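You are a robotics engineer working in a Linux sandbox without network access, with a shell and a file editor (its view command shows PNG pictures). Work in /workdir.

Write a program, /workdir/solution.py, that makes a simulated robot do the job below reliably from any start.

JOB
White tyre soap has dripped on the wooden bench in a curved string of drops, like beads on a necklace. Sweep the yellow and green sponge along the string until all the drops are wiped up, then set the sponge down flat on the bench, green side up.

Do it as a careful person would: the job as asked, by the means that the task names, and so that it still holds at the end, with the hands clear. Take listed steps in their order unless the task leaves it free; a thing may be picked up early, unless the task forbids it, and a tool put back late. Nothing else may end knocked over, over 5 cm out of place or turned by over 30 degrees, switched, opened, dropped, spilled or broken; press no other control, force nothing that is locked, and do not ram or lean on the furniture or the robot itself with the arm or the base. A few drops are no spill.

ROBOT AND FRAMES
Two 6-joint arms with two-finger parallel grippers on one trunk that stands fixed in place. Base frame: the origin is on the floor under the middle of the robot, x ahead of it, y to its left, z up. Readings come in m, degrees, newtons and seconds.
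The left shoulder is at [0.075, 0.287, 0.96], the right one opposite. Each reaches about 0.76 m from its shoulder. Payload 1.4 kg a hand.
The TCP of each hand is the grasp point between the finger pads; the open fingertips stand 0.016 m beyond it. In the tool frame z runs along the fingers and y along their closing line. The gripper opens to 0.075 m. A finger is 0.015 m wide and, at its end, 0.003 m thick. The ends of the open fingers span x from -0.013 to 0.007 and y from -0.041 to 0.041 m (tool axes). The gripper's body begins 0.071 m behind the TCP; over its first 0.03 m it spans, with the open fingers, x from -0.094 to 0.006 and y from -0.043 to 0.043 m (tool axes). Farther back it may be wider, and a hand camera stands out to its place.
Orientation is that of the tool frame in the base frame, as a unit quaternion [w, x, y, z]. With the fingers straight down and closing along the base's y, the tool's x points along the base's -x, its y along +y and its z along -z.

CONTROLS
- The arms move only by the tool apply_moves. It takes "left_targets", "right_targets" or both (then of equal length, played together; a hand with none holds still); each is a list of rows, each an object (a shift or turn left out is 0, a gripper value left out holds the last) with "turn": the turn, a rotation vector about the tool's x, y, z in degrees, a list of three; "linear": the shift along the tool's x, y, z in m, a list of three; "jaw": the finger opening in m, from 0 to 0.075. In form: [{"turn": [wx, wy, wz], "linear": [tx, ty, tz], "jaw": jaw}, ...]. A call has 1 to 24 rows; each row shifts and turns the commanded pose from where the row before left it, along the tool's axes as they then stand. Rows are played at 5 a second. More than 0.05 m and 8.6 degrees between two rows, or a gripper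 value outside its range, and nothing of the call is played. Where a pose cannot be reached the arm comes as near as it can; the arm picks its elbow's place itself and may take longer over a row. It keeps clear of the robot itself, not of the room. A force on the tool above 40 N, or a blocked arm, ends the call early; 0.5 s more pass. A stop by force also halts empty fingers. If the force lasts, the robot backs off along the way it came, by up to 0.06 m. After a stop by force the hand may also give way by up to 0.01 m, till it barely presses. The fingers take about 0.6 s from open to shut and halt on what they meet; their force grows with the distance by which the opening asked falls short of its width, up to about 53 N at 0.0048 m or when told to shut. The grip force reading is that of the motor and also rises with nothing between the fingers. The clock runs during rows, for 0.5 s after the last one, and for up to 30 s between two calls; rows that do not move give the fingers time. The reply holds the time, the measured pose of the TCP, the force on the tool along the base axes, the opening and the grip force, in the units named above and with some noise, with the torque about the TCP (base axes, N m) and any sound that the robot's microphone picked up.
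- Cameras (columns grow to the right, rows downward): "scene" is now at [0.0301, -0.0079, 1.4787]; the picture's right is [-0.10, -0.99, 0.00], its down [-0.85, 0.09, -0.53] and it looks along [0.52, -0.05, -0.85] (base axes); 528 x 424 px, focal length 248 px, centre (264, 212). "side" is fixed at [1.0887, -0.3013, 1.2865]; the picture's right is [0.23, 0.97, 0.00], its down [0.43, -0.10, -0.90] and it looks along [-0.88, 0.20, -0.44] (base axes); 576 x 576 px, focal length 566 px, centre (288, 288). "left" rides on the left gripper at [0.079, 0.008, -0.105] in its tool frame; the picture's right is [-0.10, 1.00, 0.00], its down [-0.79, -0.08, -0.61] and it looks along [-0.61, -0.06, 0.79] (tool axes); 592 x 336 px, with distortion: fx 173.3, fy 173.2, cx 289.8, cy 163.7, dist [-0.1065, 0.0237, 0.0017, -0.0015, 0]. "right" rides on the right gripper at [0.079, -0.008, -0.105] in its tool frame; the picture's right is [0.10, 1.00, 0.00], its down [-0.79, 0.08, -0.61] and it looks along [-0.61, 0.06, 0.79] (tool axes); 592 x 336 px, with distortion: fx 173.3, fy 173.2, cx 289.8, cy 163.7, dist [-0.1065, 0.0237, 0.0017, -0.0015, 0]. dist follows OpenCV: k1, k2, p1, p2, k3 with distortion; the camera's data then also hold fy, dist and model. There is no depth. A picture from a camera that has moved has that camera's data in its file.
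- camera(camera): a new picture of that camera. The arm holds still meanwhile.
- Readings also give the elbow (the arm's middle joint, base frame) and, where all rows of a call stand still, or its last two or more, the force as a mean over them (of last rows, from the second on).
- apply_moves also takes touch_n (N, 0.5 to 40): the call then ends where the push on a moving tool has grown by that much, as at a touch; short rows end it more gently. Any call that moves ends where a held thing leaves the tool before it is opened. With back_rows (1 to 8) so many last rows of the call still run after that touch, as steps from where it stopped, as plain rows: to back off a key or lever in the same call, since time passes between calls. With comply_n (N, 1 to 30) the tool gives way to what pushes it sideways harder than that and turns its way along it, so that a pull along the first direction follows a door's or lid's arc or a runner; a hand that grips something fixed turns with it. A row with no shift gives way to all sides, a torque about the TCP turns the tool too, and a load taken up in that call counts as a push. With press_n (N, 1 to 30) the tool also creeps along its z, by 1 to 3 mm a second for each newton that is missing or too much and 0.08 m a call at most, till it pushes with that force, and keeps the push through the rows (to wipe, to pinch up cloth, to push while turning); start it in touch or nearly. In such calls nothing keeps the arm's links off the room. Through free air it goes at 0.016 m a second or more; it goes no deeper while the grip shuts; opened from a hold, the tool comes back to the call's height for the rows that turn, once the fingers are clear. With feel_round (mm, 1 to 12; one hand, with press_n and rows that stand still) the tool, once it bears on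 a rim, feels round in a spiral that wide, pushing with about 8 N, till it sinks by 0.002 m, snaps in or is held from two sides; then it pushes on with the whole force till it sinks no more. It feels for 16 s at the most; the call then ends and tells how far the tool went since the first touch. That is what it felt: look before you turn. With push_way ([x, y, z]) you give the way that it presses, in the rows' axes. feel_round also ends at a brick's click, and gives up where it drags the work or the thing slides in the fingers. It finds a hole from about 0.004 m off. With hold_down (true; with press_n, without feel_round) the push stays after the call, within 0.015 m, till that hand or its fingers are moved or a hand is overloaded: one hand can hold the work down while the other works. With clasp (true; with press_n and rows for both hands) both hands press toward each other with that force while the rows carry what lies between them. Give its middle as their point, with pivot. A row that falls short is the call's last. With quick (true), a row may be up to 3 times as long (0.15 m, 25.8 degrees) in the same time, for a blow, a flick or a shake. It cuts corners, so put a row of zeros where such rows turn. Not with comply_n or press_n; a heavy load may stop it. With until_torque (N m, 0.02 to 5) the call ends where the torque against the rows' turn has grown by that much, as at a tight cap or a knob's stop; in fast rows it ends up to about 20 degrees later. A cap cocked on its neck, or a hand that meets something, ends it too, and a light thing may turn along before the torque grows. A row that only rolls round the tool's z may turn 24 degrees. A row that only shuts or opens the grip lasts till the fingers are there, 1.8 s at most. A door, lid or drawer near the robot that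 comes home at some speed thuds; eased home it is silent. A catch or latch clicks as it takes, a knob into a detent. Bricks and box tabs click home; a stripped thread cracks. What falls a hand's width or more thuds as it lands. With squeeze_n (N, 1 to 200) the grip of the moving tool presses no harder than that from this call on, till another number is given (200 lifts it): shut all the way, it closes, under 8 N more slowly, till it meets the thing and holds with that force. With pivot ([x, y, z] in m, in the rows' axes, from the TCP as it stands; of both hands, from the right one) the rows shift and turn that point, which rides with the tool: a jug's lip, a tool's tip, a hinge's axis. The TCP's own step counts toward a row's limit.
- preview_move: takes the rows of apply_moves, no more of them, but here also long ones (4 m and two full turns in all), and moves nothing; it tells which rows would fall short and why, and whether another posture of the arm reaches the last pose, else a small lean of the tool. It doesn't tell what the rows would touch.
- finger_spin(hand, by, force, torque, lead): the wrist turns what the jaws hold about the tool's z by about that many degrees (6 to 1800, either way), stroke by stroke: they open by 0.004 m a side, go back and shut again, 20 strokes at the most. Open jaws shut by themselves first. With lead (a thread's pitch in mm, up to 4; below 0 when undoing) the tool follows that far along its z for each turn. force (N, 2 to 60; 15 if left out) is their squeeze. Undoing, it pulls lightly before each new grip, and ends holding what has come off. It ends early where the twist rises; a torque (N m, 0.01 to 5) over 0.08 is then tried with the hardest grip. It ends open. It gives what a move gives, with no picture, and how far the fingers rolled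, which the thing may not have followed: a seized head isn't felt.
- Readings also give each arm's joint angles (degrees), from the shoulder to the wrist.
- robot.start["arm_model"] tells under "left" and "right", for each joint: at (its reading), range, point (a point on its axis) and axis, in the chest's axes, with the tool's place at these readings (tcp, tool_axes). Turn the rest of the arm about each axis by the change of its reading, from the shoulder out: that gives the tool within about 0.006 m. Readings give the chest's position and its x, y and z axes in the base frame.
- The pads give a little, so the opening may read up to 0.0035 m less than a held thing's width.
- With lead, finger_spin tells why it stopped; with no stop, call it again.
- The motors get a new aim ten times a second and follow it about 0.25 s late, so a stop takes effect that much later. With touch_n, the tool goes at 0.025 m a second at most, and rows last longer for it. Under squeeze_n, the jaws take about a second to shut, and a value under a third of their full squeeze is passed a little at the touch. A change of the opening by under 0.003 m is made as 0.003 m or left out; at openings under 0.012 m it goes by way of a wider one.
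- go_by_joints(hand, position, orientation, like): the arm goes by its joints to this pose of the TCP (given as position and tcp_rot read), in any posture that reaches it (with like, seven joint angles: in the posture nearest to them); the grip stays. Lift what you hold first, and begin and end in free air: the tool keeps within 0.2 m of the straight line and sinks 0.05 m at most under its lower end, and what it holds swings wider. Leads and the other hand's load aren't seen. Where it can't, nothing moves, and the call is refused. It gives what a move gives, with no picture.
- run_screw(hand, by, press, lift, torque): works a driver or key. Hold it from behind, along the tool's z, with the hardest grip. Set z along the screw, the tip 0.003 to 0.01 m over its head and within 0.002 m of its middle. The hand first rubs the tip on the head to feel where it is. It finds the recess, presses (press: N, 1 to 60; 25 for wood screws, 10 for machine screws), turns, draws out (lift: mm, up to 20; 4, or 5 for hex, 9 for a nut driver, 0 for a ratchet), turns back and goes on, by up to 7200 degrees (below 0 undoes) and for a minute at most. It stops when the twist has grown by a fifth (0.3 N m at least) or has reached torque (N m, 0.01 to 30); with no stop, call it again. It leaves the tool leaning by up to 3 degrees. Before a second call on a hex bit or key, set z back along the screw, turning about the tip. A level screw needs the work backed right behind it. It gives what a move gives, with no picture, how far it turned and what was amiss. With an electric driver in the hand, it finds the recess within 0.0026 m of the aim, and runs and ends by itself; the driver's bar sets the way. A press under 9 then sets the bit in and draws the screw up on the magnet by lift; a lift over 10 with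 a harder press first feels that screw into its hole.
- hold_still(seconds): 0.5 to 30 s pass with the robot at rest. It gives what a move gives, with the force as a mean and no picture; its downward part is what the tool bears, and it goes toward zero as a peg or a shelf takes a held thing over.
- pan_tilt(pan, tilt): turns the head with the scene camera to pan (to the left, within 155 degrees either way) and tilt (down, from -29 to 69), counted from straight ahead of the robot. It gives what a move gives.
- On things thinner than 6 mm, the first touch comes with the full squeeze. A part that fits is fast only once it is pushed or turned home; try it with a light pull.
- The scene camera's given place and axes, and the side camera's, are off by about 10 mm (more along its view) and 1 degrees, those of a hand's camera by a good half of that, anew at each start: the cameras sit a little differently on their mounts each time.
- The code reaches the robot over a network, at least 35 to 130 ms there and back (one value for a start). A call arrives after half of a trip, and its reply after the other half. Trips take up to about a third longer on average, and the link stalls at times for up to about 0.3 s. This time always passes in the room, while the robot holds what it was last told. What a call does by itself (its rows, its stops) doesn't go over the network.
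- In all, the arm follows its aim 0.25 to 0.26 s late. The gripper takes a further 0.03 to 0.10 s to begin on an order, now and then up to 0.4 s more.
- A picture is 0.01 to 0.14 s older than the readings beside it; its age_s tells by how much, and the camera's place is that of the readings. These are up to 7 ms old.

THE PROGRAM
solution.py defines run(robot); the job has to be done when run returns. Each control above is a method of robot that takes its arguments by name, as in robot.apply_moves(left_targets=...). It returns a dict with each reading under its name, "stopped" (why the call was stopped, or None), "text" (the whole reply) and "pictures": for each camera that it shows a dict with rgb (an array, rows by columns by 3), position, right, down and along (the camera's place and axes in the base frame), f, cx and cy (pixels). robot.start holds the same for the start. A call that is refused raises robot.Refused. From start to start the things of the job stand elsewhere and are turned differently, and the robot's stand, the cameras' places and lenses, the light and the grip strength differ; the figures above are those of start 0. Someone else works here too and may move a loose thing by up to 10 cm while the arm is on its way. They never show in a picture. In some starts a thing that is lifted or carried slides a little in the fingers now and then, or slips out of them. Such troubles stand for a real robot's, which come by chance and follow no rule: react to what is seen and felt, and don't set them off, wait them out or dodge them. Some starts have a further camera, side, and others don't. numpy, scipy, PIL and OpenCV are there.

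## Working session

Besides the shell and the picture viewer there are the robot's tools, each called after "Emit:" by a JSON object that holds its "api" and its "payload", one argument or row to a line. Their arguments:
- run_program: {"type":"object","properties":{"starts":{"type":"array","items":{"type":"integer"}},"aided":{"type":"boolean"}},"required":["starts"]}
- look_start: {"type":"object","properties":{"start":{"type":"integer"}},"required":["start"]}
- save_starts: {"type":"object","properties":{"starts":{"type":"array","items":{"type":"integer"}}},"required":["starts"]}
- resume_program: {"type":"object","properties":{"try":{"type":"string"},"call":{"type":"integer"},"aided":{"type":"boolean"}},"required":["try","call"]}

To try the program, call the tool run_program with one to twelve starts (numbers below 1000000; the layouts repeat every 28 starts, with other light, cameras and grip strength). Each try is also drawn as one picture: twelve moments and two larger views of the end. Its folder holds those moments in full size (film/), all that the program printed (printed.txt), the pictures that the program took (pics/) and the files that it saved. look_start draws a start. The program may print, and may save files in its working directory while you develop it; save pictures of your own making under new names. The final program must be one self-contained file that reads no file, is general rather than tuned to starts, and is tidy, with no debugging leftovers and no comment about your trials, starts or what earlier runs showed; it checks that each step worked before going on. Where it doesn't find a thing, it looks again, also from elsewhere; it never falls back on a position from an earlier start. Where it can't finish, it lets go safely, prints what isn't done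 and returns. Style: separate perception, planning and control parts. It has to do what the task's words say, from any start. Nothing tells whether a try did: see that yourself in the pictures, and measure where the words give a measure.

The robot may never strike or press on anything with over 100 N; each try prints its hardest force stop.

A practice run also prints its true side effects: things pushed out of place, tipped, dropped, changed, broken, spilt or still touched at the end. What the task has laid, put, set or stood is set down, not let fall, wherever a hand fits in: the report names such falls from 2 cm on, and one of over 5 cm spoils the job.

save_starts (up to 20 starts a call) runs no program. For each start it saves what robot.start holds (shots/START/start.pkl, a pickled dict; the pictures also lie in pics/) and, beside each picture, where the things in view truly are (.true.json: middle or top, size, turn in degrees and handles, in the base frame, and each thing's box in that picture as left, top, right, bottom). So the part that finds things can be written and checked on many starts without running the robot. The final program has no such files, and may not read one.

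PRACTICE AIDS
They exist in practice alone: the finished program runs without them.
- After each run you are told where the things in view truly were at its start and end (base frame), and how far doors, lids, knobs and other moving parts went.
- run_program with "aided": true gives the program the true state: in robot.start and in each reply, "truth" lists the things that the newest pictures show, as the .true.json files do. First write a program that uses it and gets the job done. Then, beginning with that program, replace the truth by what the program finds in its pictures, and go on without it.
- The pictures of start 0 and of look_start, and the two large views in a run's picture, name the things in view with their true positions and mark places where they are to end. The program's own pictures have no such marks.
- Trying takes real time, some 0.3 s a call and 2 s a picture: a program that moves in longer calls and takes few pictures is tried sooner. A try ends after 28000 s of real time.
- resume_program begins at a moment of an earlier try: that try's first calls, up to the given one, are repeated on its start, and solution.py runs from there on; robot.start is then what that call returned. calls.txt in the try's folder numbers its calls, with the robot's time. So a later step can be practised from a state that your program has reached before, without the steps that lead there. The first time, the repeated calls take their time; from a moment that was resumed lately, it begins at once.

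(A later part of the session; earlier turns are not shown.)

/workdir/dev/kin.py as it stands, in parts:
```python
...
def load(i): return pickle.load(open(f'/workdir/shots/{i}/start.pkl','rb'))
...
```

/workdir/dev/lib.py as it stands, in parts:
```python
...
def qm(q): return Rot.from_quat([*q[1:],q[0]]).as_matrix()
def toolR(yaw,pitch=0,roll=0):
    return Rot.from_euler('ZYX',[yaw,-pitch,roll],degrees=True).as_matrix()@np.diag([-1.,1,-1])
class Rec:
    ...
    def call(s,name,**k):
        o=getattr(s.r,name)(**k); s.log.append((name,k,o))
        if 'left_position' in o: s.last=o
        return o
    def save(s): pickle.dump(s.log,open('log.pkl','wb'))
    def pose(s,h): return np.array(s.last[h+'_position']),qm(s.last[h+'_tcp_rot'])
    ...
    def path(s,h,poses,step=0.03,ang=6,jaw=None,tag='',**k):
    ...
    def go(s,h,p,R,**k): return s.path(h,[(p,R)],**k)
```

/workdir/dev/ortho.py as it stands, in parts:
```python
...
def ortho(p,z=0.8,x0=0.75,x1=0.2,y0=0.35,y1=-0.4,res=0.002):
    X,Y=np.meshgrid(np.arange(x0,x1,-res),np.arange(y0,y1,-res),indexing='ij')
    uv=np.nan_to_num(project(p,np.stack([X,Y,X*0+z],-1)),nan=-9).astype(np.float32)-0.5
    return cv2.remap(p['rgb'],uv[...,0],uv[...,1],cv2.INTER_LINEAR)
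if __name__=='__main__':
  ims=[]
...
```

```bash
cd /workdir; ls runs/003_start0 runs/003_start0/*/; cat runs/003_start0/printed.txt | cut -c1-330; cat runs/003_start0/calls.txt | cut -c1-200 | head -20
```

```text
runs/003_start0:
calls.txt
film
film.png
log.pkl
pics
printed.txt
solution.py

runs/003_start0/film/:
00_0s.png
01_6s.png
02_6s.png
03_9s.png
04_12s.png
05_12s.png
06_16s.png
07_16s.png
08_24s.png
09_29s.png
10_29s.png
11_34s.png

runs/003_start0/pics/:
000_left.json
000_left.png
000_right.json
000_right.png
000_scene.json
000_scene.png
000_side.json
000_side.png
009_scene.json
009_scene.png
011_right.json
011_right.png
012_scene.json
012_scene.png
014_right.json
014_right.png
016_right.json
016_right.png
018_right.json
018_right.png
019_side.json
019_side.png
020_scene.json
020_scene.png
022_right.json
022_right.png
023_side.json
023_side.png
026_right.json
026_right.png
027_side.json
027_side.png
029_right.json
029_right.png
030_side.json
030_side.png
033_right.json
033_right.png
034_side.json
034_side.png
036_right.json
036_right.png
037_side.json
037_side.png
{'name': 'sponge', 'centre': [0.476, -0.166, 0.816], 'corners': [[0.525, -0.189, 0.803], [0.479, -0.112, 0.817], [0.427, -0.143, 0.803], [0.474, -0.22, 0.803]], 'top_z': 0.832}
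[1] zero t=0.8 p=[ 0.2579 -0.4657  0.9864] d=[0. 0. 0.] dr=[ 0.   0.1 -0. ] F=[0.2, 0.0, -0.1] T=[-0.01, -0.02, 0.01] op=0.0749 g=0.1 q=[-34.0, 4.8, 0.0, 98.3, 77.1, 90.7, -33.9] stop=None pics=[]
clock: 0.8
left_position: [0.2593, 0.0822, 0.9875]
left_tcp_rot: [-0.003, 0.003, 1.0, 0.007]
left_ft_force: [0.1, 1.4, 0.5]
left_mean force: [0.1, 0.26, 0.15]
left_torque: [0.01, -0.01, 0.04]
left_opening: 0.0749
left_grip_force: 0.1
left_joint angles: [42.1, 12.7, 0.0, 88.7, 79.4, 90.4, 41.8]
left_elbow: [0.1178, 0.2481, 1.217]
right_position: [0.2579, -0.4657, 0.9864]
right_tcp_rot: [-0.005, 0.001, 1.0, -0.004]
right_ft_force: [0.2, 0.0, -0.1]
right_mean force: [-0.01, 0.14, 0.13]
right_torque: [-0.01, -0.02, 0.01]
right_opening: 0.0749
right_grip_force: 0.1
right_joint angles: [-34.0, 4.8, 0.0, 98.3, 77.1, 90.7, -33.9]
right_elbow: [0.0951, -0.3231, 1.2229]
right joints allow a turn about the tool's z of: [160.0, -80.0]
chest position: [0.0001, -0.0, 0.9598]
chest axes: [[1.0, 0.0, 0.0], [0.0, 1.0, 0.0], [0.0, 0.0, 1.0]]
head pan, tilt: [-5.9, 58.3]
[2] zero t=1.6 p=[ 0.2579 -0.4657  0.9864] d=[0. 0. 0.] dr=[ 0.   0.1 -0. ] F=[0.4, 0.1, 0.2] T=[0.03, 0.01, -0.02] op=0.0749 g=0.0 q=[-34.0, 4.8, 0.0, 98.3, 77.1, 90.7, -33.9] stop=None pics=[]
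[3] park t=4.8 p=[0.2396 0.4479 1.0193] d=[-0.4 -2.1 -0.7] dr=[ 0.2  0.2 -0.1] F=[-3.8, -3.4, -4.1] T=[0.07, -0.02, 0.08] op=0.0749 g=0.1 q=[-37.8, 1.4, 0.0, 94.2, 84.4, 90.3, -7.9] stop=None pics=[]
[4] zero t=5.6 p=[0.2397 0.4481 1.0193] d=[-0.3 -1.9 -0.7] dr=[ 0.2  0.2 -0.1] F=[-3.0, -1.6, -2.6] T=[0.06, -0.02, 0.04] op=0.0749 g=0.1 q=[-37.8, 1.4, 0.0, 94.2, 84.4, 90.3, -7.9] stop=None pics=[]
[5] zero t=6.5 p=[0.2397 0.4481 1.0193] d=[-0.3 -1.9 -0.7] dr=[ 0.2  0.2 -0.1] F=[-2.6, -2.2, -2.3] T=[0.1, -0.02, 0.02] op=0.0749 g=0.1 q=[-37.8, 1.4, 0.0, 94.2, 84.4, 90.3, -7.9] stop=None pics=[]
[6] park t=8.1 p=[ 0.2398 -0.4498  1.0168] d=[-0.2  0.2 -3.2] dr=[-0.1  0.5  0.3] F=[1.9, -0.9, -0.1] T=[-0.02, -0.04, 0.03] op=0.0749 g=0.1 q=[-38.0, 1.9, 0.0, 94.4, 84.0, 90.4, -8.4] stop=None pics=[]
clock: 9.3
left_position: [0.2397, 0.448, 1.0193]
left_tcp_rot: [-0.001, -0.258, 0.966, 0.002]
left_ft_force: [-2.1, -1.8, -3.1]
left_torque: [0.07, -0.01, 0.01]
left_opening: 0.0749
left_grip_force: 0.0
left_joint angles: [-37.8, 1.4, 0.0, 94.2, 84.4, 90.3, -7.9]
left_elbow: [0.081, 0.3159, 1.2241]
right_position: [0.2398, -0.4498, 1.0167]
right_tcp_rot: [-0.004, 0.256, 0.967, -0.002]
right_ft_force: [1.0, -1.4, -0.4]
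right_torque: [-0.02, -0.01, 0.03]
right_opening: 0.0749
right_grip_force: 0.0
right_joint angles: [-38.0, 1.9, 0.0, 94.4, 84.0, 90.3, -8.4]
right_elbow: [0.083, -0.318, 1.2241]
chest position: [0.0001, -0.0, 0.9598]
chest axes: [[1.0, 0.0, 0.0], [0.0, 1.0, 0.0], [0.0, 0.0, 1.0]]
head pan, tilt: [0.0, 55.0] []
taken
[9] above t=12.2 p=[ 0.4264 -0.2249  1.0047] d=[-49.6 -58.9   4.7] dr=[ 0.1 -1.   6.4] F=[-5.9, -1.4, -3.0] T=[0.03, -0.06, 0.02] op=0.0749 g=0.1 q=[5.8, 28.1, 0.0, 63.7, 87.2, 89.9, 58.5] stop=None pics=[]
[12] down t=13.7 p=[ 0.4267 -0.2243  0.9308] d=[-49.3 -58.3   0.8] dr=[ 0.1 -0.1  6.1] F=[9.4, 0.9, 1.5] T=[-0.01, 0.09, 0.05] op=0.0749 g=0.0 q=[5.8, 28.0, 0.0, 80.7, 71.3, 89.9, 58.9] stop=None pics=[]
[14] down t=14.8 p=[ 0.4288 -0.2254  0.8988] d=[-47.2 -59.4   8.8] dr=[ 0.2 -1.3  5.9] F=[2.8, 0.4, 2.2] T=[0.0, 0.11, 0.01] op=0.0749 g=0.1 q=[5.6, 28.3, 0.0, 87.7, 62.8, 89.9, 58.9] stop=None pics=[]
[16] down t=15.7 p=[ 0.429  -0.2243  0.8719] d=[-47.  -58.3   6.9] dr=[ 0.1 -1.   5.9] F=[-0.7, -1.0, 1.0] T=[0.03, 0.05, 0.01] op=0.0749 g=0.0 q=[5.8, 30.2, 0.0, 91.1, 57.8, 89.9, 59.0] stop=None pics=[]
[20] grasp t=18.5 p=[ 0.4601 -0.1734  0.8388] d=[-62.9 -65.7  17.7] dr=[-0.6  0.9  5.8] F=[-9.1, -4.4, 7.6] T=[0.12, -0.14, -0.04] op=0.0746 g=0.0 q=[12.3, 42.7, 0.0, 78.3, 59.9, 90.4, 65.6] stop=None pics=[]
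[23] shut t=24.0 p=[ 0.473  -0.1643  0.8389] d=[-50.  -56.6  17.8] dr=[ 0.2 -2.   5.7] F=[-3.9, -2.3, 5.0] T=[0.04, -0.06, -0.03] op=0.0042 g=9.6 q=[12.9, 43.2, 0.0, 77.3, 57.6, 90.1, 66.3] stop=None pics=[]
[26] lift t=25.2 p=[ 0.4649 -0.1643  0.8567] d=[-58.1 -56.6  -4.4] dr=[-0.2  0.6  5.9] F=[-2.5, -1.8, -2.3] T=[0.0, -0.07, -0.03] op=0.0039 g=9.6 q=[13.1, 42.9, 0.0, 73.8, 63.9, 90.1, 66.3] stop=None pics=[]
[29] carry t=29.5 p=[ 0.3835 -0.0426  0.8689] d=[-66.5 -62.6   3.9] dr=[ 0.5 -0.7  5.3] F=[2.8, 2.1, 1.3] T=[-0.04, 0.04, -0.04] op=0.0039 g=9.8 q=[39.2, 44.4, 0.0, 68.2, 66.6, 90.0, -6.1] stop=None pics=[]
[32] touch t=32.1 p=[ 0.386  -0.0426  0.8425] d=[-64.  -62.6  32.5] dr=[ 0.3 -1.4  5.5] F=[0.2, -1.2, 1.1] T=[-0.02, 0.01, 0.0] op=0.0039 g=9.7 q=[39.2, 45.7, 0.0, 71.9, 61.1, 90.6, -6.3] stop=stopped in row 9 (right hand): the force on the tool changed by as much as was asked; the commanded pose now lies on the row's line, as f
clock: 32.1
left_position: [0.2398, 0.448, 1.0192]
left_tcp_rot: [-0.001, -0.258, 0.966, 0.003]
left_ft_force: [-0.3, 0.0, 0.3]
left_torque: [-0.01, 0.0, 0.02]
left_opening: 0.0749
left_grip_force: 0.1
left_joint angles: [-37.7, 1.4, 0.0, 94.2, 84.4, 90.4, -7.8]
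left_elbow: [0.081, 0.3159, 1.2241]
right_position: [0.386, -0.0426, 0.8425]
right_tcp_rot: [0.012, -0.387, 0.922, -0.002]
right_ft_force: [0.2, -1.2, 1.1]
right_torque: [-0.02, 0.01, 0.0]
right_opening: 0.0039
right_grip_force: 9.7
right_joint angles: [39.2, 45.7, 0.0, 71.9, 61.1, 90.6, -6.3]
right_elbow: [0.2221, -0.1679, 1.1439]
right joints allow a turn about the tool's z of: [130.0, -110.0]
chest position: [0.0001, -0.0, 0.9598]
chest axes: [[1.0, 0.0, 0.0], [0.0, 1.0, 0.0], [0.0, 0.0, 1.0]]
head pan, tilt: [0.0, 55.0]
stopped in row 9 (right hand): the force on the tool changed by as much as was asked; the commanded pose now lies on the row's line, as far along as the tool got
[35] zero t=33.1 p=[ 0.386  -0.0425  0.8425] d=[-64.  -62.5  32.5] dr=[ 0.3 -1.4  5.5] F=[0.2, 0.6, 0.5] T=[-0.03, 0.0, -0.01] op=0.0039 g=9.3 q=[39.2, 45.7, 0.0, 71.9, 61.1, 90.6, -6.3] stop=None pics=[]
[36] zero t=34.0 p=[ 0.386  -0.0425  0.8425] d=[-64.  -62.5  32.5] dr=[ 0.3 -1.4  5.5] F=[0.9, -0.4, 1.3] T=[-0.03, 0.0, 0.0] op=0.0039 g=9.0 q=[39.2, 45.7, 0.0, 71.9, 61.1, 90.6, -6.3] stop=None pics=[]
1 0.8 s apply_moves
2 1.6 s apply_moves
3 4.8 s apply_moves
4 5.6 s apply_moves
5 6.5 s apply_moves
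6 8.1 s apply_moves
7 9.3 s pan_tilt
8 9.4 s camera
9 12.2 s apply_moves
10 12.3 s camera
11 12.4 s camera
12 13.7 s apply_moves
13 13.8 s camera
14 14.8 s apply_moves
15 14.9 s camera
16 15.7 s apply_moves
17 15.8 s camera
18 16.0 s camera
19 16.1 s camera
20 18.5 s apply_moves
```

View /workdir/runs/003_start0/film.png

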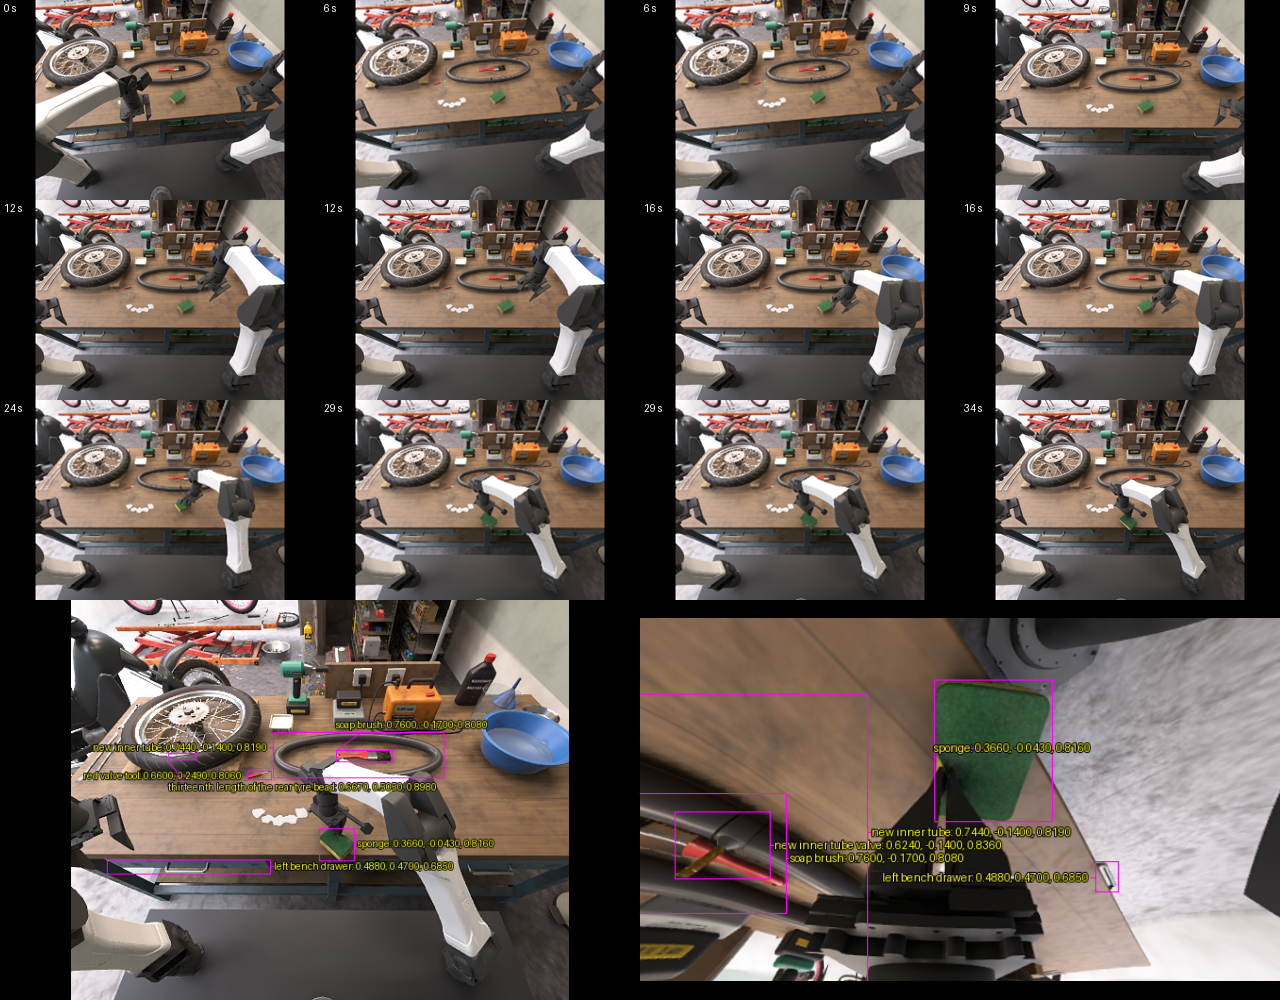

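```bash
cd /workdir; cat > dev/mont.py <<'E'
import sys,cv2,numpy as np,glob
def mont(files,out,cols=3,h=336):
    ims=[]
    for f in files:
        im=cv2.imread(f); im=cv2.resize(im,(int(im.shape[1]*h/im.shape[0]),h),interpolation=cv2.INTER_AREA)
        cv2.putText(im,'/'.join(f.split('/')[-3::2])[:-4],(5,18),0,0.55,(0,255,255),2); ims.append(im)
    w=max(i.shape[1] for i in ims)
    ims=[np.pad(i,((0,0),(0,w-i.shape[1]),(0,0))) for i in ims]
    while len(ims)%cols: ims.append(np.zeros_like(ims[0]))
    cv2.imwrite(out,np.vstack([np.hstack(ims[j:j+cols]) for j in range(0,len(ims),cols)]))
if __name__=='__main__': mont(sys.argv[3:],'dev/m.png',int(sys.argv[1]),int(sys.argv[2]))
E
python3 -c "
import pickle
L=pickle.load(open('runs/003_start0/log.pkl','rb'))
for i in (9,20,23,26): print(i,len(L[i][1]['right_targets']),L[i][2]['text'].split('head pan')[1])
"; cd runs/003_start0/pics; cd /workdir; python3 dev/mont.py 3 336 runs/003_start0/pics/{018_right,022_right,026_right,029_right,033_right,036_right,023_side,027_side,030_side}.png
```

```text
9 13 , tilt: [0.0, 55.0]
20 9 , tilt: [0.0, 55.0]
23 1 , tilt: [0.0, 55.0]
26 2 , tilt: [0.0, 55.0]
```

View /workdir/dev/m.png

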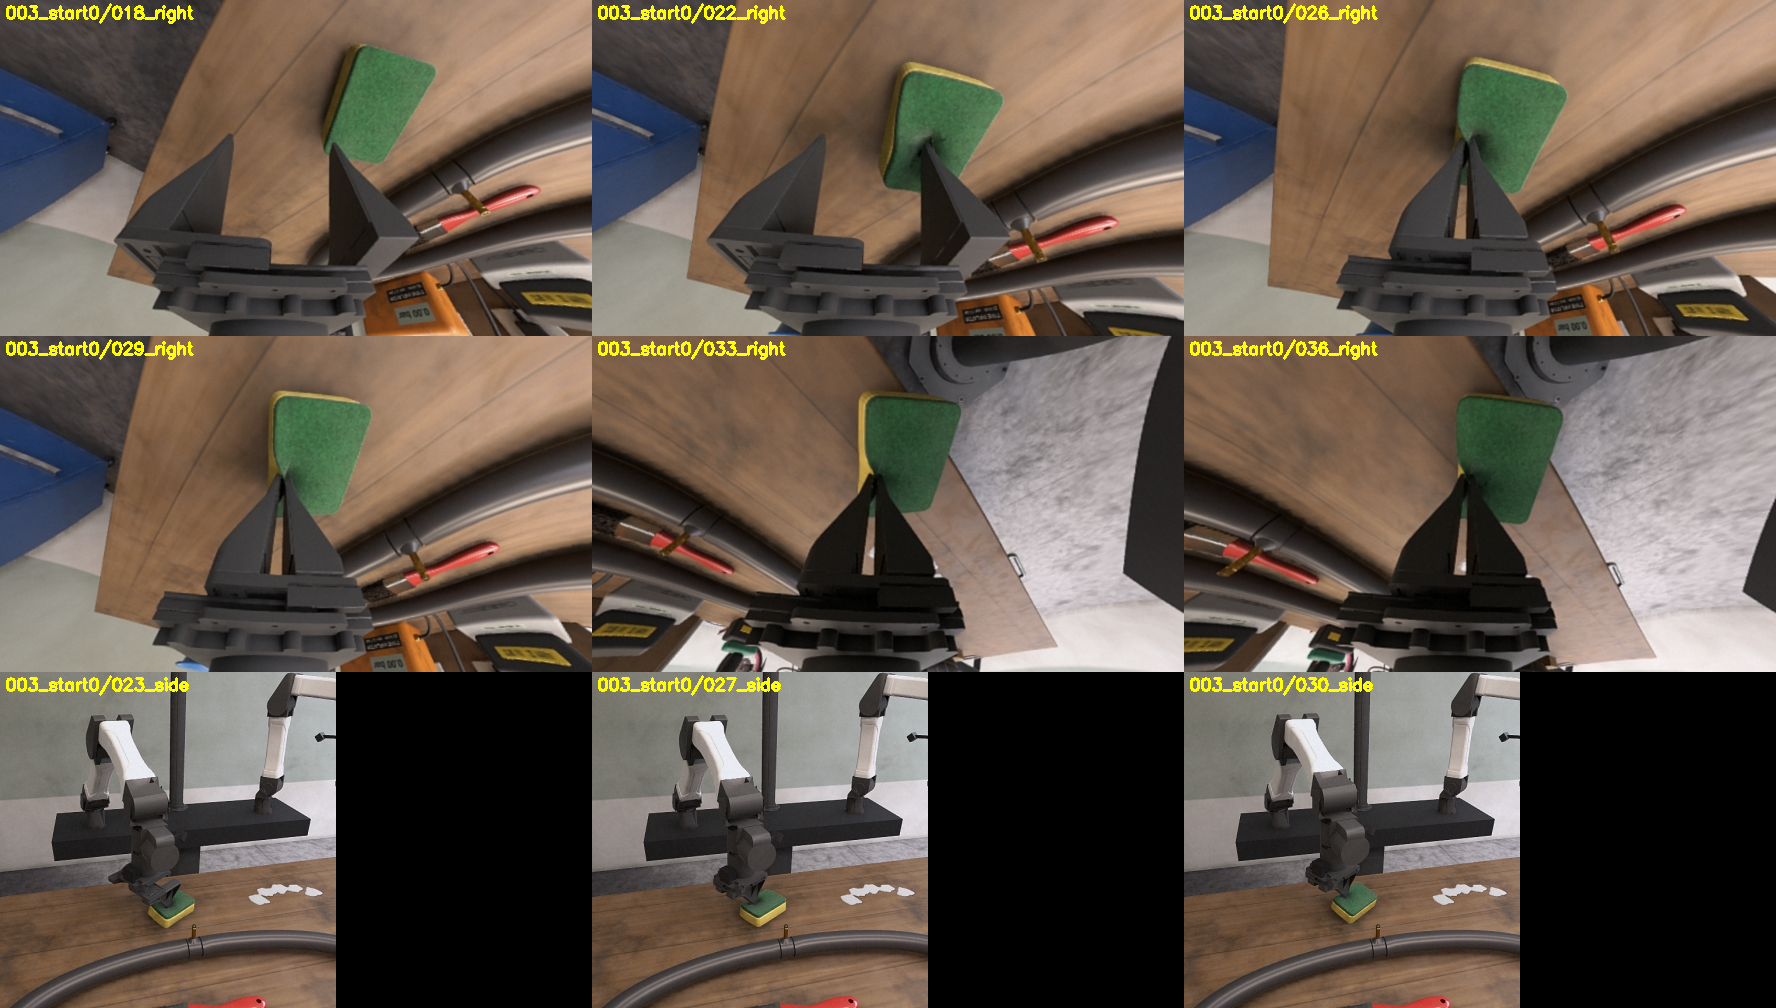

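```bash
cd /workdir; cat > dev/ik.py <<'E'
class Kinematics:
    def __init__(self, model, chest):
        keep = [i for i, a in enumerate(model["axis"]) if np.linalg.norm(a) > 0.5]
        self.keep = keep
        self.at = np.radians(np.array(model["at"])[keep])
        self.limits = np.radians(np.array(model["range"])[keep])
        self.points = np.array(model["point"])[keep] + chest
        axes = np.array(model["axis"])[keep]
        self.axes = axes / np.linalg.norm(axes, axis=1)[:, None]
        self.tcp = np.array(model["tcp"]) + chest
        self.tool = Rot.from_matrix(np.array(model["tool_axes"]).T).as_matrix()
        p, self.R0, pts, ax = self.chain(np.radians([0, 0, 90, 90, 90, 0]))
        self.base = pts[0]
        self.shoulder = (pts[1] - pts[0])[[0, 2]]
        self.upper = np.linalg.norm(pts[2] - pts[1])
        fore = pts[3] - pts[2]
        self.fore, self.fore_angle = np.linalg.norm(fore), np.arctan2(fore[0], fore[2])
        wrist = np.array([pts[5][0], pts[5][1], pts[4][2]])
        self.drop = pts[3][2] - wrist[2]
        self.wrist = self.R0.T @ (wrist - p)
        self.signs = np.sign([ax[0][2], ax[4][0], ax[5][2]])

    def chain(self, q):
        R, t, pts, axes = np.eye(3), np.zeros(3), [], []
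        for point, axis, turn in zip(self.points, self.axes, q - self.at):
            pts.append(R @ point + t)
            axes.append(R @ axis)
            step = Rot.from_rotvec(axis * turn).as_matrix()
            t, R = t + R @ (point - step @ point), R @ step
        return R @ self.tcp + t, R @ self.tool, np.array(pts), np.array(axes)

    def joints(self, p, R):
        w = p + R @ self.wrist - self.base
        yaw = np.arctan2(w[1], w[0])
        c, s = np.cos(yaw), np.sin(yaw)
        M = np.array([[c, s, 0], [-s, c, 0], [0, 0, 1]]) @ R @ self.R0.T
        pitch, swing, roll = np.arctan2(M[0, 2], M[2, 2]), np.arcsin(np.clip(-M[1, 2],-1,1)), np.arctan2(M[1, 0], M[1, 1])
        u = np.hypot(w[0], w[1]) + self.drop * np.sin(pitch) - self.shoulder[0]
        v = w[2] + self.drop * np.cos(pitch) - self.shoulder[1]
        cos_bend = (u * u + v * v - self.upper ** 2 - self.fore ** 2) / (2 * self.upper * self.fore)
        if abs(cos_bend) > 1:
            return None
        bend = np.arccos(cos_bend)
        q2 = np.arctan2(u, v) - np.arctan2(self.fore * np.sin(bend), self.upper + self.fore * np.cos(bend))
        q3 = bend - self.fore_angle + np.pi / 2
        return np.array([self.signs[0] * yaw, q2, q3, np.pi + pitch - q2 - q3,
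                         np.pi / 2 + self.signs[1] * swing, self.signs[2] * roll])

    def margin(self, p, R):
        q = self.joints(p, R)
        if q is None:
            return -90.0
        bend = q[2] + self.fore_angle - np.pi / 2
        return np.degrees(min((q - self.limits[:, 0]).min(), (self.limits[:, 1] - q).min(), bend-np.radians(15)))
E
cat > dev/t1.py <<'E'
exec(open('dev/lib.py').read());exec(open('dev/ik.py').read())
import json
L=pickle.load(open('runs/003_start0/log.pkl','rb'));s=L[0][2]
K={h:Kinematics(s['arm_model'][h],np.array(s['chest position'])) for h in('left','right')}
for i in (3,9,20,29):
  for h in K:
    o=L[i][2]; print(np.degrees(K[h].joints(np.array(o[h+'_position']),qm(o[h+'_tcp_rot']))).round(1),o[h+'_joint angles'])
for i in range(28):
    t=[t for t in json.load(open(f'shots/{i}/pics/000_side.true.json'))['things']+json.load(open(f'shots/{i}/pics/000_scene.true.json'))['things']+json.load(open(f'shots/{i}/pics/000_right.true.json'))['things'] if t['name']=='sponge'][0]
    c=np.array(t['corners'])[:,:2]; e=max([c[1]-c[0],c[2]-c[1]],key=np.linalg.norm); yaw=(np.degrees(np.arctan2(e[1],e[0]))+90)%180-90
    C=np.array([*t['centre'][:2],0.826]); out=f'{i} {C[:2]} {yaw:.0f}'
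    for h in K:
        best=[]
        for y in (yaw,yaw+180):
            ok=[p for p in range(-30,41,5) if min(K[h].margin(C+[0,0,dz],toolR(y,p)) for dz in (0,0.05))>5]
            if ok: best.append(f'{(y+180)%360-180:.0f}:[{ok[0]},{ok[-1]}]')
        out+=f'  {h} {best}'
    print(out)
for pitch in (0,10,20,25,30,35,40):
    print(pitch,[max([r for r in np.arange(0.3,0.8,0.005) if K['left'].margin(np.array([0.06+r,0.3,0.826+dz]),toolR(0,pitch))>5]).round(3) for dz in (0,0.04,0.08,0.12)])
E
python3 dev/t1.py
```

```text
[-37.8   1.4  94.2  84.4  90.3  -7.9] [-37.8, 1.4, 0.0, 94.2, 84.4, 90.3, -7.9]
[-34.1   4.7  98.3  77.2  90.7 -33.9] [-34.0, 4.8, 0.0, 98.3, 77.1, 90.7, -33.9]
[-37.8   1.4  94.2  84.4  90.3  -7.9] [-37.8, 1.4, 0.0, 94.2, 84.4, 90.3, -7.9]
[ 5.8 28.  63.7 87.3 89.9 58.5] [5.8, 28.1, 0.0, 63.7, 87.2, 89.9, 58.5]
[-37.8   1.4  94.2  84.4  90.4  -7.9] [-37.8, 1.4, 0.0, 94.2, 84.4, 90.3, -7.9]
[12.3 42.6 78.4 59.9 90.4 65.6] [12.3, 42.7, 0.0, 78.3, 59.9, 90.4, 65.6]
[-37.8   1.4  94.2  84.4  90.4  -7.9] [-37.8, 1.4, 0.0, 94.2, 84.4, 90.3, -7.9]
[39.2 44.3 68.4 66.5 90.  -6.1] [39.2, 44.4, 0.0, 68.2, 66.6, 90.0, -6.1]
0 [ 0.476 -0.166] -59  left ['-59:[40,40]']  right ['-59:[-25,40]', '121:[-30,30]']
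1 [ 0.567 -0.088] -73  left []  right []
2 [ 0.499 -0.069] 80  left ['80:[-30,-30]']  right ['80:[10,40]']
3 [ 0.436 -0.143] -66  left ['-66:[30,40]']  right ['-66:[-30,40]', '114:[-30,40]']
4 [ 0.554 -0.028] -55  left ['-55:[35,40]']  right []
5 [ 0.432 -0.281] 74  left []  right ['74:[-30,40]', '-106:[-30,20]']
6 [ 0.482 -0.139] 65  left []  right ['65:[0,40]']
7 [ 0.562 -0.078] -58  left []  right []
8 [ 0.575 -0.013] 10  left []  right ['10:[35,40]']
9 [ 0.535 -0.128] -61  left []  right ['-61:[20,40]', '119:[-30,0]']
10 [ 0.583 -0.236] 68  left []  right ['68:[25,40]', '-112:[-30,-10]']
11 [ 0.411 -0.076] -42  left ['-42:[15,40]']  right ['-42:[-30,40]', '138:[-30,25]']
12 [ 0.368 -0.016] 69  left ['69:[-30,10]', '-111:[-10,40]']  right ['69:[-5,40]']
13 [ 0.504 -0.143] 56  left []  right ['56:[5,40]']
14 [ 0.523 -0.092] -27  left ['-27:[35,40]']  right ['-27:[15,40]']
15 [ 0.483 -0.042] -61  left ['-61:[25,40]']  right ['-61:[-25,15]', '119:[-5,30]']
16 [ 0.5   -0.207] 31  left []  right ['31:[0,40]']
17 [ 0.444 -0.084] -34  left ['-34:[20,40]']  right ['-34:[-10,40]', '146:[-30,0]']
18 [ 0.504 -0.169] 81  left []  right ['81:[-5,40]', '-99:[-30,5]']
19 [ 0.475 -0.112] 71  left []  right ['71:[0,40]']
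20 [ 0.591 -0.099] -12  left []  right ['-12:[30,40]']
21 [ 0.589 -0.123] 80  left []  right ['80:[40,40]', '-100:[-30,-20]']
22 [ 0.414 -0.099] 58  left ['58:[-30,-25]']  right ['58:[-10,40]']
23 [0.568 0.002] -18  left ['-18:[35,40]']  right []
24 [ 0.47  -0.164] 56  left []  right ['56:[-5,40]']
25 [ 0.476 -0.226] 15  left []  right ['15:[-5,40]']
26 [ 0.55  -0.126] -77  left []  right []
27 [ 0.54  -0.175] -59  left []  right ['-59:[5,40]', '121:[-30,5]']
0 [np.float64(0.47), np.float64(0.46), np.float64(0.435), np.float64(0.4)]
10 [np.float64(0.51), np.float64(0.5), np.float64(0.485), np.float64(0.47)]
20 [np.float64(0.555), np.float64(0.545), np.float64(0.53), np.float64(0.515)]
25 [np.float64(0.575), np.float64(0.565), np.float64(0.555), np.float64(0.535)]
30 [np.float64(0.6), np.float64(0.59), np.float64(0.575), np.float64(0.56)]
35 [np.float64(0.62), np.float64(0.61), np.float64(0.6), np.float64(0.585)]
40 [np.float64(0.64), np.float64(0.635), np.float64(0.62), np.float64(0.605)]
```

```bash
cd /workdir; sed -n '2,13p' dev/ortho.py > dev/proj.py; cat > dev/e2.py <<'E'
def run(robot):
    r=Rec(robot)
    try: main(r,robot)
    finally: r.save()
def drops(p):
    im=ortho(p,x0=0.62,x1=0.36,y0=0.3,y1=-0.15).astype(float)
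    m=(im.min(2)>170)
    n,lab,st,cen=cv2.connectedComponentsWithStats(m.astype(np.uint8))
    pts=np.array([[0.62-0.002*i,0.3-0.002*j] for i,j in zip(*np.nonzero(m))]) 
    return pts[pts[:,0]<np.median(pts[:,0])+0.05]
def main(r,robot):
    K={h:Kinematics(robot.start['arm_model'][h],np.array(robot.start['chest position'])) for h in('left','right')}
    sp=[t for t in robot.start['truth'] if t['name']=='sponge'][0]; print(sp)
    c=np.array(sp['corners'])[:,:2]; e=max([c[1]-c[0],c[2]-c[1]],key=np.linalg.norm)
    yaw=(np.degrees(np.arctan2(e[1],e[0]))+90)%180-90
    r.go('left',[0.24,0.45,1.0],toolR(30,10),tag='park')
    r.go('right',[0.24,-0.45,1.0],toolR(-30,10),tag='park')
    o=r.call('pan_tilt',pan=0,tilt=55)
    o=r.call('camera',camera='scene'); D=drops(o['pictures']['scene']); print(D.min(0),D.max(0),len(D))
    h='left';C=np.array(sp['centre']);P=25;R=toolR(yaw,P)
    def pics(*c):
        for x in c: r.call('camera',camera=x)
    r.go(h,[0.35,0.2,0.98],toolR(-20,P),tag='via'); pics(h)
    r.go(h,[C[0],C[1],0.93],R,tag='above'); pics(h)
    for z in (0.89,0.86):
        r.go(h,[C[0],C[1],z],R,tag='down'); pics(h)
    pics('side')
    p,_=r.pose(h); off=r.cmd[h][0]-p
    r.go(h,np.array([C[0],C[1],0.826])+off,R,step=0.01,tag='grasp'); pics(h,'side')
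    for j in (0.055,0.05,0.045):
        r.go(h,*r.cmd[h],jaw=j,tag='shut'); pics(h,'side')
    r.go(h,r.cmd[h][0]+[0,0,0.035],R,tag='lift'); pics(h,'side')
    ys=np.linspace(D[:,1].min()+0.015,D[:,1].max()-0.015,7); xs=[D[abs(D[:,1]-y)<0.015,0].mean() for y in ys]
    R=toolR(-20,P)
    r.go(h,[xs[0],ys[0],0.86],R,tag='carry'); pics(h,'side')
    o=r.go(h,[xs[0],ys[0],0.81],R,step=0.005,touch_n=4,tag='touch'); pics(h,'side')
    r.cmd[h]=(np.array([xs[0],ys[0],r.pose(h)[0][2]]),R)
    z=r.cmd[h][0][2]
    way=(R.T@[0,0,-1]).tolist()
    for k in range(2):
        seq=list(zip(xs,ys))[::(1,-1)[k]]
        o=r.path(h,[([x,y,z],R) for x,y in seq],step=0.012,press_n=5,push_way=way,tag='wipe'); print(o['text'].split('head pan')[1]); pics(h,'side','scene')
    r.go(h,r.cmd[h][0]+[0,0,0.05],R,tag='lift'); pics(h,'side')
    r.go(h,r.cmd[h][0]+[-0.05,0.25,0.05],R,tag='away'); pics(h,'side','scene')
E
cat dev/lib.py dev/ik.py dev/proj.py dev/e2.py > solution.py
```

```text
(no output)
```

Emit:
{"api": "run_program", "payload": {
  "starts": [17],
  "aided": true
}}

```text
start 17: the program crashed; ended at 0 s after 0 calls; force stops 0; side effects: sponge was laid on the spill, not wiped over it; picture: runs/004_start17/film.png
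truly, at the start (base frame, m): sponge middle [0.444, -0.084, 0.816]; new inner tube valve middle [0.574, -0.19, 0.836], turned -90.0 degrees; new inner tube middle [0.694, -0.19, 0.819]; red valve tool middle [0.61, 0.199, 0.806], turned -70.0 degrees; soap brush middle [0.71, -0.22, 0.808], turned -90.0 degrees
truly, at the end (base frame, m): sponge middle [0.444, -0.084, 0.816]; new inner tube valve middle [0.574, -0.19, 0.836], turned -90.0 degrees; new inner tube middle [0.694, -0.19, 0.819]; red valve tool middle [0.61, 0.199, 0.806], turned -70.0 degrees; soap brush middle [0.71, -0.22, 0.808], turned -90.0 degrees
Traceback (most recent call last):
  File "solution.py", line 103
    def run(robot):
    ^^^
IndentationError: expected an indented block after 'if' statement on line 102
```

```bash
cd /workdir; sed -n '2,12p' dev/ortho.py > dev/proj.py; cat dev/lib.py dev/ik.py dev/proj.py dev/e2.py > solution.py; python3 -m py_compile solution.py && echo ok
```

```text
ok
```

Emit:
{"api": "run_program", "payload": {
  "starts": [17],
  "aided": true
}}

```text
start 17: the program ran to its end; ended at 39 s after 49 calls; force stops 0; side effects: sponge is still touched; picture: runs/005_start17/film.png
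truly, at the start (base frame, m): sponge middle [0.444, -0.084, 0.816]; new inner tube valve middle [0.574, -0.19, 0.836], turned -90.0 degrees; new inner tube middle [0.694, -0.19, 0.819]; red valve tool middle [0.61, 0.199, 0.806], turned -70.0 degrees; soap brush middle [0.71, -0.22, 0.808], turned -90.0 degrees
truly, at the end (base frame, m): sponge middle [0.371, 0.279, 0.872]; red valve tool middle [0.61, 0.199, 0.806], turned -70.0 degrees; left bench drawer middle [0.438, 0.42, 0.685], slid to 0.0 (shut 0.0, open 0.33); fourteenth length of the rear tyre bead middle [0.652, 0.371, 0.898], turned to -0.0 degrees (shut 0.0, open 85.0); thirteenth length of the rear tyre bead middle [0.617, 0.455, 0.898], turned to -0.0 degrees (shut 0.0, open 85.0); fifteenth length of the rear tyre bead middle [0.716, 0.307, 0.898], turned to -0.0 degrees (shut 0.0, open 85.0); twelfth length of the rear tyre bead middle [0.617, 0.545, 0.898], turned to -0.0 degrees (shut 0.0, open 85.0); valve cap middle [0.674, 0.485, 0.915], turned -90.0 degrees; right bench drawer middle [0.438, -0.62, 0.685], slid to 0.0 (shut 0.0, open 0.33); sixteenth length of the rear tyre bead middle [0.8, 0.272, 0.898], turned to -0.0 degrees (shut 0.0, open 85.0); eleventh length of the rear tyre bead middle [0.652, 0.629, 0.898], turned to -0.0 degrees (shut 0.0, open 85.0)
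truly, parts that move: left bench drawer slides from 0 (shut) to 330 (open) mm: 0 at the start, 0 to 0 on the way, 0 at the end; thirteenth length of the rear tyre bead turns from 0 (shut) to 85 (open) degrees: -0 at the start, -0 to -0 on the way, -0 at the end; twelfth length of the rear tyre bead turns from 0 (shut) to 85 (open) degrees: -0 at the start, -0 to -0 on the way, -0 at the end; fourteenth length of the rear tyre bead turns from 0 (shut) to 85 (open) degrees: -0 at the start, -0 to -0 on the way, -0 at the end; right bench drawer slides from 0 (shut) to 330 (open) mm: 0 at the start, 0 to 0 on the way, 0 at the end; fifteenth length of the rear tyre bead turns from 0 (shut) to 85 (open) degrees: -0 at the start, -0 to -0 on the way, -0 at the end; sixteenth length of the rear tyre bead turns from 0 (shut) to 85 (open) degrees: -0 at the start, -0 to -0 on the way, -0 at the end; eleventh length of the rear tyre bead turns from 0 (shut) to 85 (open) degrees: -0 at the start, -0 to -0 on the way, -0 at the end
.1] F=[0.1, 0.6, 2.3] T=[0.01, 0.04, -0.05] op=0.075 g=0.1 q=[45.6, 53.7, 0.0, 59.6, 41.3, 94.7, 10.9] stop=None pics=[]
[17] shut t=18.4 p=[ 0.4462 -0.0865  0.839 ] d=[ 0.8 -2.7 10.1] dr=[-0.8 -0.6 -0. ] F=[0.7, -0.7, 1.7] T=[-0.01, 0.04, -0.03] op=0.0536 g=2.5 q=[45.6, 53.6, 0.0, 59.7, 41.1, 94.8, 10.9] stop=None pics=[]
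[20] shut t=20.0 p=[ 0.4462 -0.0864  0.839 ] d=[ 0.8 -2.6 10.1] dr=[-0.8 -0.6 -0. ] F=[1.3, -0.7, 2.7] T=[0.01, 0.04, -0.05] op=0.0491 g=3.1 q=[45.6, 53.6, 0.0, 59.7, 41.1, 94.8, 10.9] stop=None pics=[]
[23] shut t=21.4 p=[ 0.4464 -0.0864  0.8404] d=[ 1.  -2.6 11.5] dr=[-1.  -0.7 -0. ] F=[0.3, 0.4, 0.8] T=[-0.02, -0.02, -0.02] op=0.0466 g=3.3 q=[45.6, 53.5, 0.0, 59.7, 41.1, 94.8, 10.9] stop=stopped in row 1 (left hand): the held thing left the tool; the commanded pose is now the measured one pics=[]
[26] lift t=22.5 p=[ 0.4434 -0.0831  0.8595] d=[-2.   0.7 -4.4] dr=[ 0.1  0.5 -0.1] F=[-0.7, 1.4, -3.8] T=[-0.07, -0.02, -0.01] op=0.044 g=2.9 q=[45.6, 53.2, 0.0, 55.4, 47.2, 94.8, 10.9] stop=None pics=[]
[29] carry t=24.1 p=[0.4215 0.0239 0.8635] d=[-1.9699 -3.1     3.5   ] dr=[-0.6 -0.1 -0.5] F=[6.3, -4.3, -1.3] T=[0.08, 0.1, -0.04] op=0.044 g=2.6 q=[38.4, 31.3, 0.0, 92.3, 32.1, 97.1, 16.5] stop=None pics=[]
[32] touch t=26.5 p=[0.4241 0.0226 0.8406] d=[ 0.6301 -4.4    30.6   ] dr=[-1.3 -1.  -0.4] F=[-1.8, 1.8, 0.8] T=[0.04, 0.02, 0.03] op=0.0442 g=2.9 q=[38.3, 32.9, 0.0, 95.7, 25.9, 97.1, 16.5] stop=stopped in row 9 (left hand): the force on the tool changed by as much as was asked; the commanded pose now lies on the row's line, as far along as the tool got pics=[]
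[35] wipe t=31.0 p=[0.4477 0.1482 0.8244] d=[ 24.3296 -38.8    -16.2   ] dr=[-8.3 -6.7 -2.3] F=[-3.5, -4.0, 7.4] T=[-0.06, -0.12, 0.08] op=0.0445 g=4.5 q=[18.8, 22.4, 0.0, 119.8, 3.8, 83.3, -0.3] stop=None pics=[]
, tilt: [0.0, 55.0]
[39] wipe t=35.6 p=[0.4443 0.0495 0.8201] d=[ 20.8301  22.5    -20.5   ] dr=[ 3.8 -5.1  2.5] F=[-4.2, 8.9, 9.5] T=[0.13, -0.17, 0.03] op=0.0445 g=4.9 q=[36.6, 35.0, 0.0, 98.1, 20.9, 103.5, 14.7] stop=None pics=[]
, tilt: [0.0, 55.0]
[43] lift t=36.7 p=[0.4239 0.0306 0.8376] d=[  0.4301   3.6    -53.    ] dr=[ 1.2 -0.4  0.1] F=[0.7, 0.4, -3.1] T=[0.02, -0.11, 0.0] op=0.0444 g=3.4 q=[38.2, 33.6, 0.0, 94.8, 28.0, 98.7, 16.3] stop=None pics=[]
[46] away t=39.2 p=[0.3775 0.2766 0.8924] d=[  4.0301  -0.4    -48.2   ] dr=[-0.5 -0.7  0.3] F=[5.2, -0.1, -1.8] T=[0.06, -0.11, 0.09] op=0.0442 g=3.0 q=[2.4, 0.5, 0.0, 125.5, 29.1, 82.4, -15.5] stop=None pics=[]
```

```bash
cd /workdir; head -12 runs/005_start17/printed.txt | cut -c1-250; ls runs/005_start17/pics/*.png | tr '\n' ' ' | sed 's#runs/005_start17/pics/##g'; python3 dev/mont.py 3 336 $(ls runs/005_start17/pics/*left.png | tail -n +3)
```

```text
{'name': 'sponge', 'centre': [0.444, -0.084, 0.816], 'corners': [[0.498, -0.084, 0.803], [0.423, -0.034, 0.803], [0.39, -0.084, 0.803], [0.465, -0.134, 0.829]], 'top_z': 0.832}
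[1] park t=3.0 p=[0.2375 0.449  1.    ] d=[-2.5 -1.   0. ] dr=[-0.   0.7  0. ] F=[0.5, -0.4, 0.1] T=[-0.01, 0.04, 0.07] op=0.075 g=0.1 q=[-39.1, -7.8, 0.0, 106.4, 72.0, 88.9, -9.0] stop=None pics=[]
[2] park t=5.7 p=[ 0.2376 -0.4483  0.9995] d=[-2.4  1.7 -0.5] dr=[ 0.1  0.5 -0.3] F=[-1.8, 3.4, -3.1] T=[-0.01, -0.01, -0.06] op=0.075 g=0.1 q=[-39.2, -8.0, 0.0, 106.7, 71.8, 88.7, -8.8] stop=None pics=[]
[0.374 0.012] [0.444 0.202] 1480
[5] via t=9.5 p=[0.3472 0.201  0.9791] d=[-2.8  1.  -0.9] dr=[-0.2  0.5  0.4] F=[-3.6, 1.5, -3.6] T=[-0.07, 0.03, 0.03] op=0.075 g=0.1 q=[18.7, -6.1, 0.0, 111.3, 50.3, 89.3, -0.7] stop=None pics=[]
[7] above t=12.4 p=[ 0.4441 -0.0841  0.9346] d=[ 0.1 -0.1  4.6] dr=[-0.6 -0.  -0.1] F=[-1.9, 3.8, -0.6] T=[-0.05, -0.03, -0.05] op=0.075 g=0.1 q=[45.5, 54.6, 0.0, 35.9, 64.5, 94.6, 10.8] stop=None pics=[]
[9] down t=13.4 p=[ 0.4432 -0.084   0.8836] d=[-0.8  0.  -6.4] dr=[ 0.5  0.8 -0.2] F=[9.5, -9.2, 1.2] T=[0.05, 0.1, 0.0] op=0.075 g=0.0 q=[45.6, 53.8, 0.0, 48.8, 53.7, 94.7, 10.8] stop=None pics=[]
[11] down t=14.4 p=[ 0.4426 -0.0842  0.8571] d=[-1.4 -0.2 -2.9] dr=[ 0.2  0.6 -0.1] F=[6.7, -5.4, 1.2] T=[0.06, 0.1, -0.04] op=0.075 g=0.1 q=[45.7, 53.6, 0.0, 55.3, 47.1, 94.7, 10.9] stop=None pics=[]
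[14] grasp t=15.9 p=[ 0.446  -0.0864  0.8393] d=[ 0.6 -2.6 10.4] dr=[-0.9 -0.4 -0.1] F=[0.1, 0.6, 2.3] T=[0.01, 0.04, -0.05] op=0.075 g=0.1 q=[45.6, 53.7, 0.0, 59.6, 41.3, 94.7, 10.9] stop=None pics=[]
[17] shut t=18.4 p=[ 0.4462 -0.0865  0.839 ] d=[ 0.8 -2.7 10.1] dr=[-0.8 -0.6 -0. ] F=[0.7, -0.7, 1.7] T=[-0.01, 0.04, -0.03] op=0.0536 g=2.5 q=[45.6, 53.6, 0.0, 59.7, 41.1, 94.8, 10.9] stop=None pics=[]
[20] shut t=20.0 p=[ 0.4462 -0.0864  0.839 ] d=[ 0.8 -2.6 10.1] dr=[-0.8 -0.6 -0. ] F=[1.3, -0.7, 2.7] T=[0.01, 0.04, -0.05] op=0.0491 g=3.1 q=[45.6, 53.6, 0.0, 59.7, 41.1, 94.8, 10.9] stop=None pics=[]
[23] shut t=21.4 p=[ 0.4464 -0.0864  0.8404] d=[ 1.  -2.6 11.5] dr=[-1.  -0.7 -0. ] F=[0.3, 0.4, 0.8] T=[-0.02, -0.02, -0.02] op=0.0466 g=3.3 q=[45.6, 53.5, 0.0, 59.7, 41.1, 94.8, 10.9] stop=stopped in row 1 (left hand): the held thing left the tool;
000_left.png 000_right.png 000_scene.png 000_side.png 005_scene.png 007_left.png 010_left.png 012_left.png 014_left.png 015_side.png 017_left.png 018_side.png 021_left.png 022_side.png 024_left.png 025_side.png 027_left.png 028_side.png 030_left.png 031_side.png 034_left.png 035_side.png 037_left.png 038_side.png 041_left.png 042_side.png 043_scene.png 045_left.png 046_side.png 047_scene.png 049_left.png 050_side.png 052_left.png 053_side.png 054_scene.png 
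```

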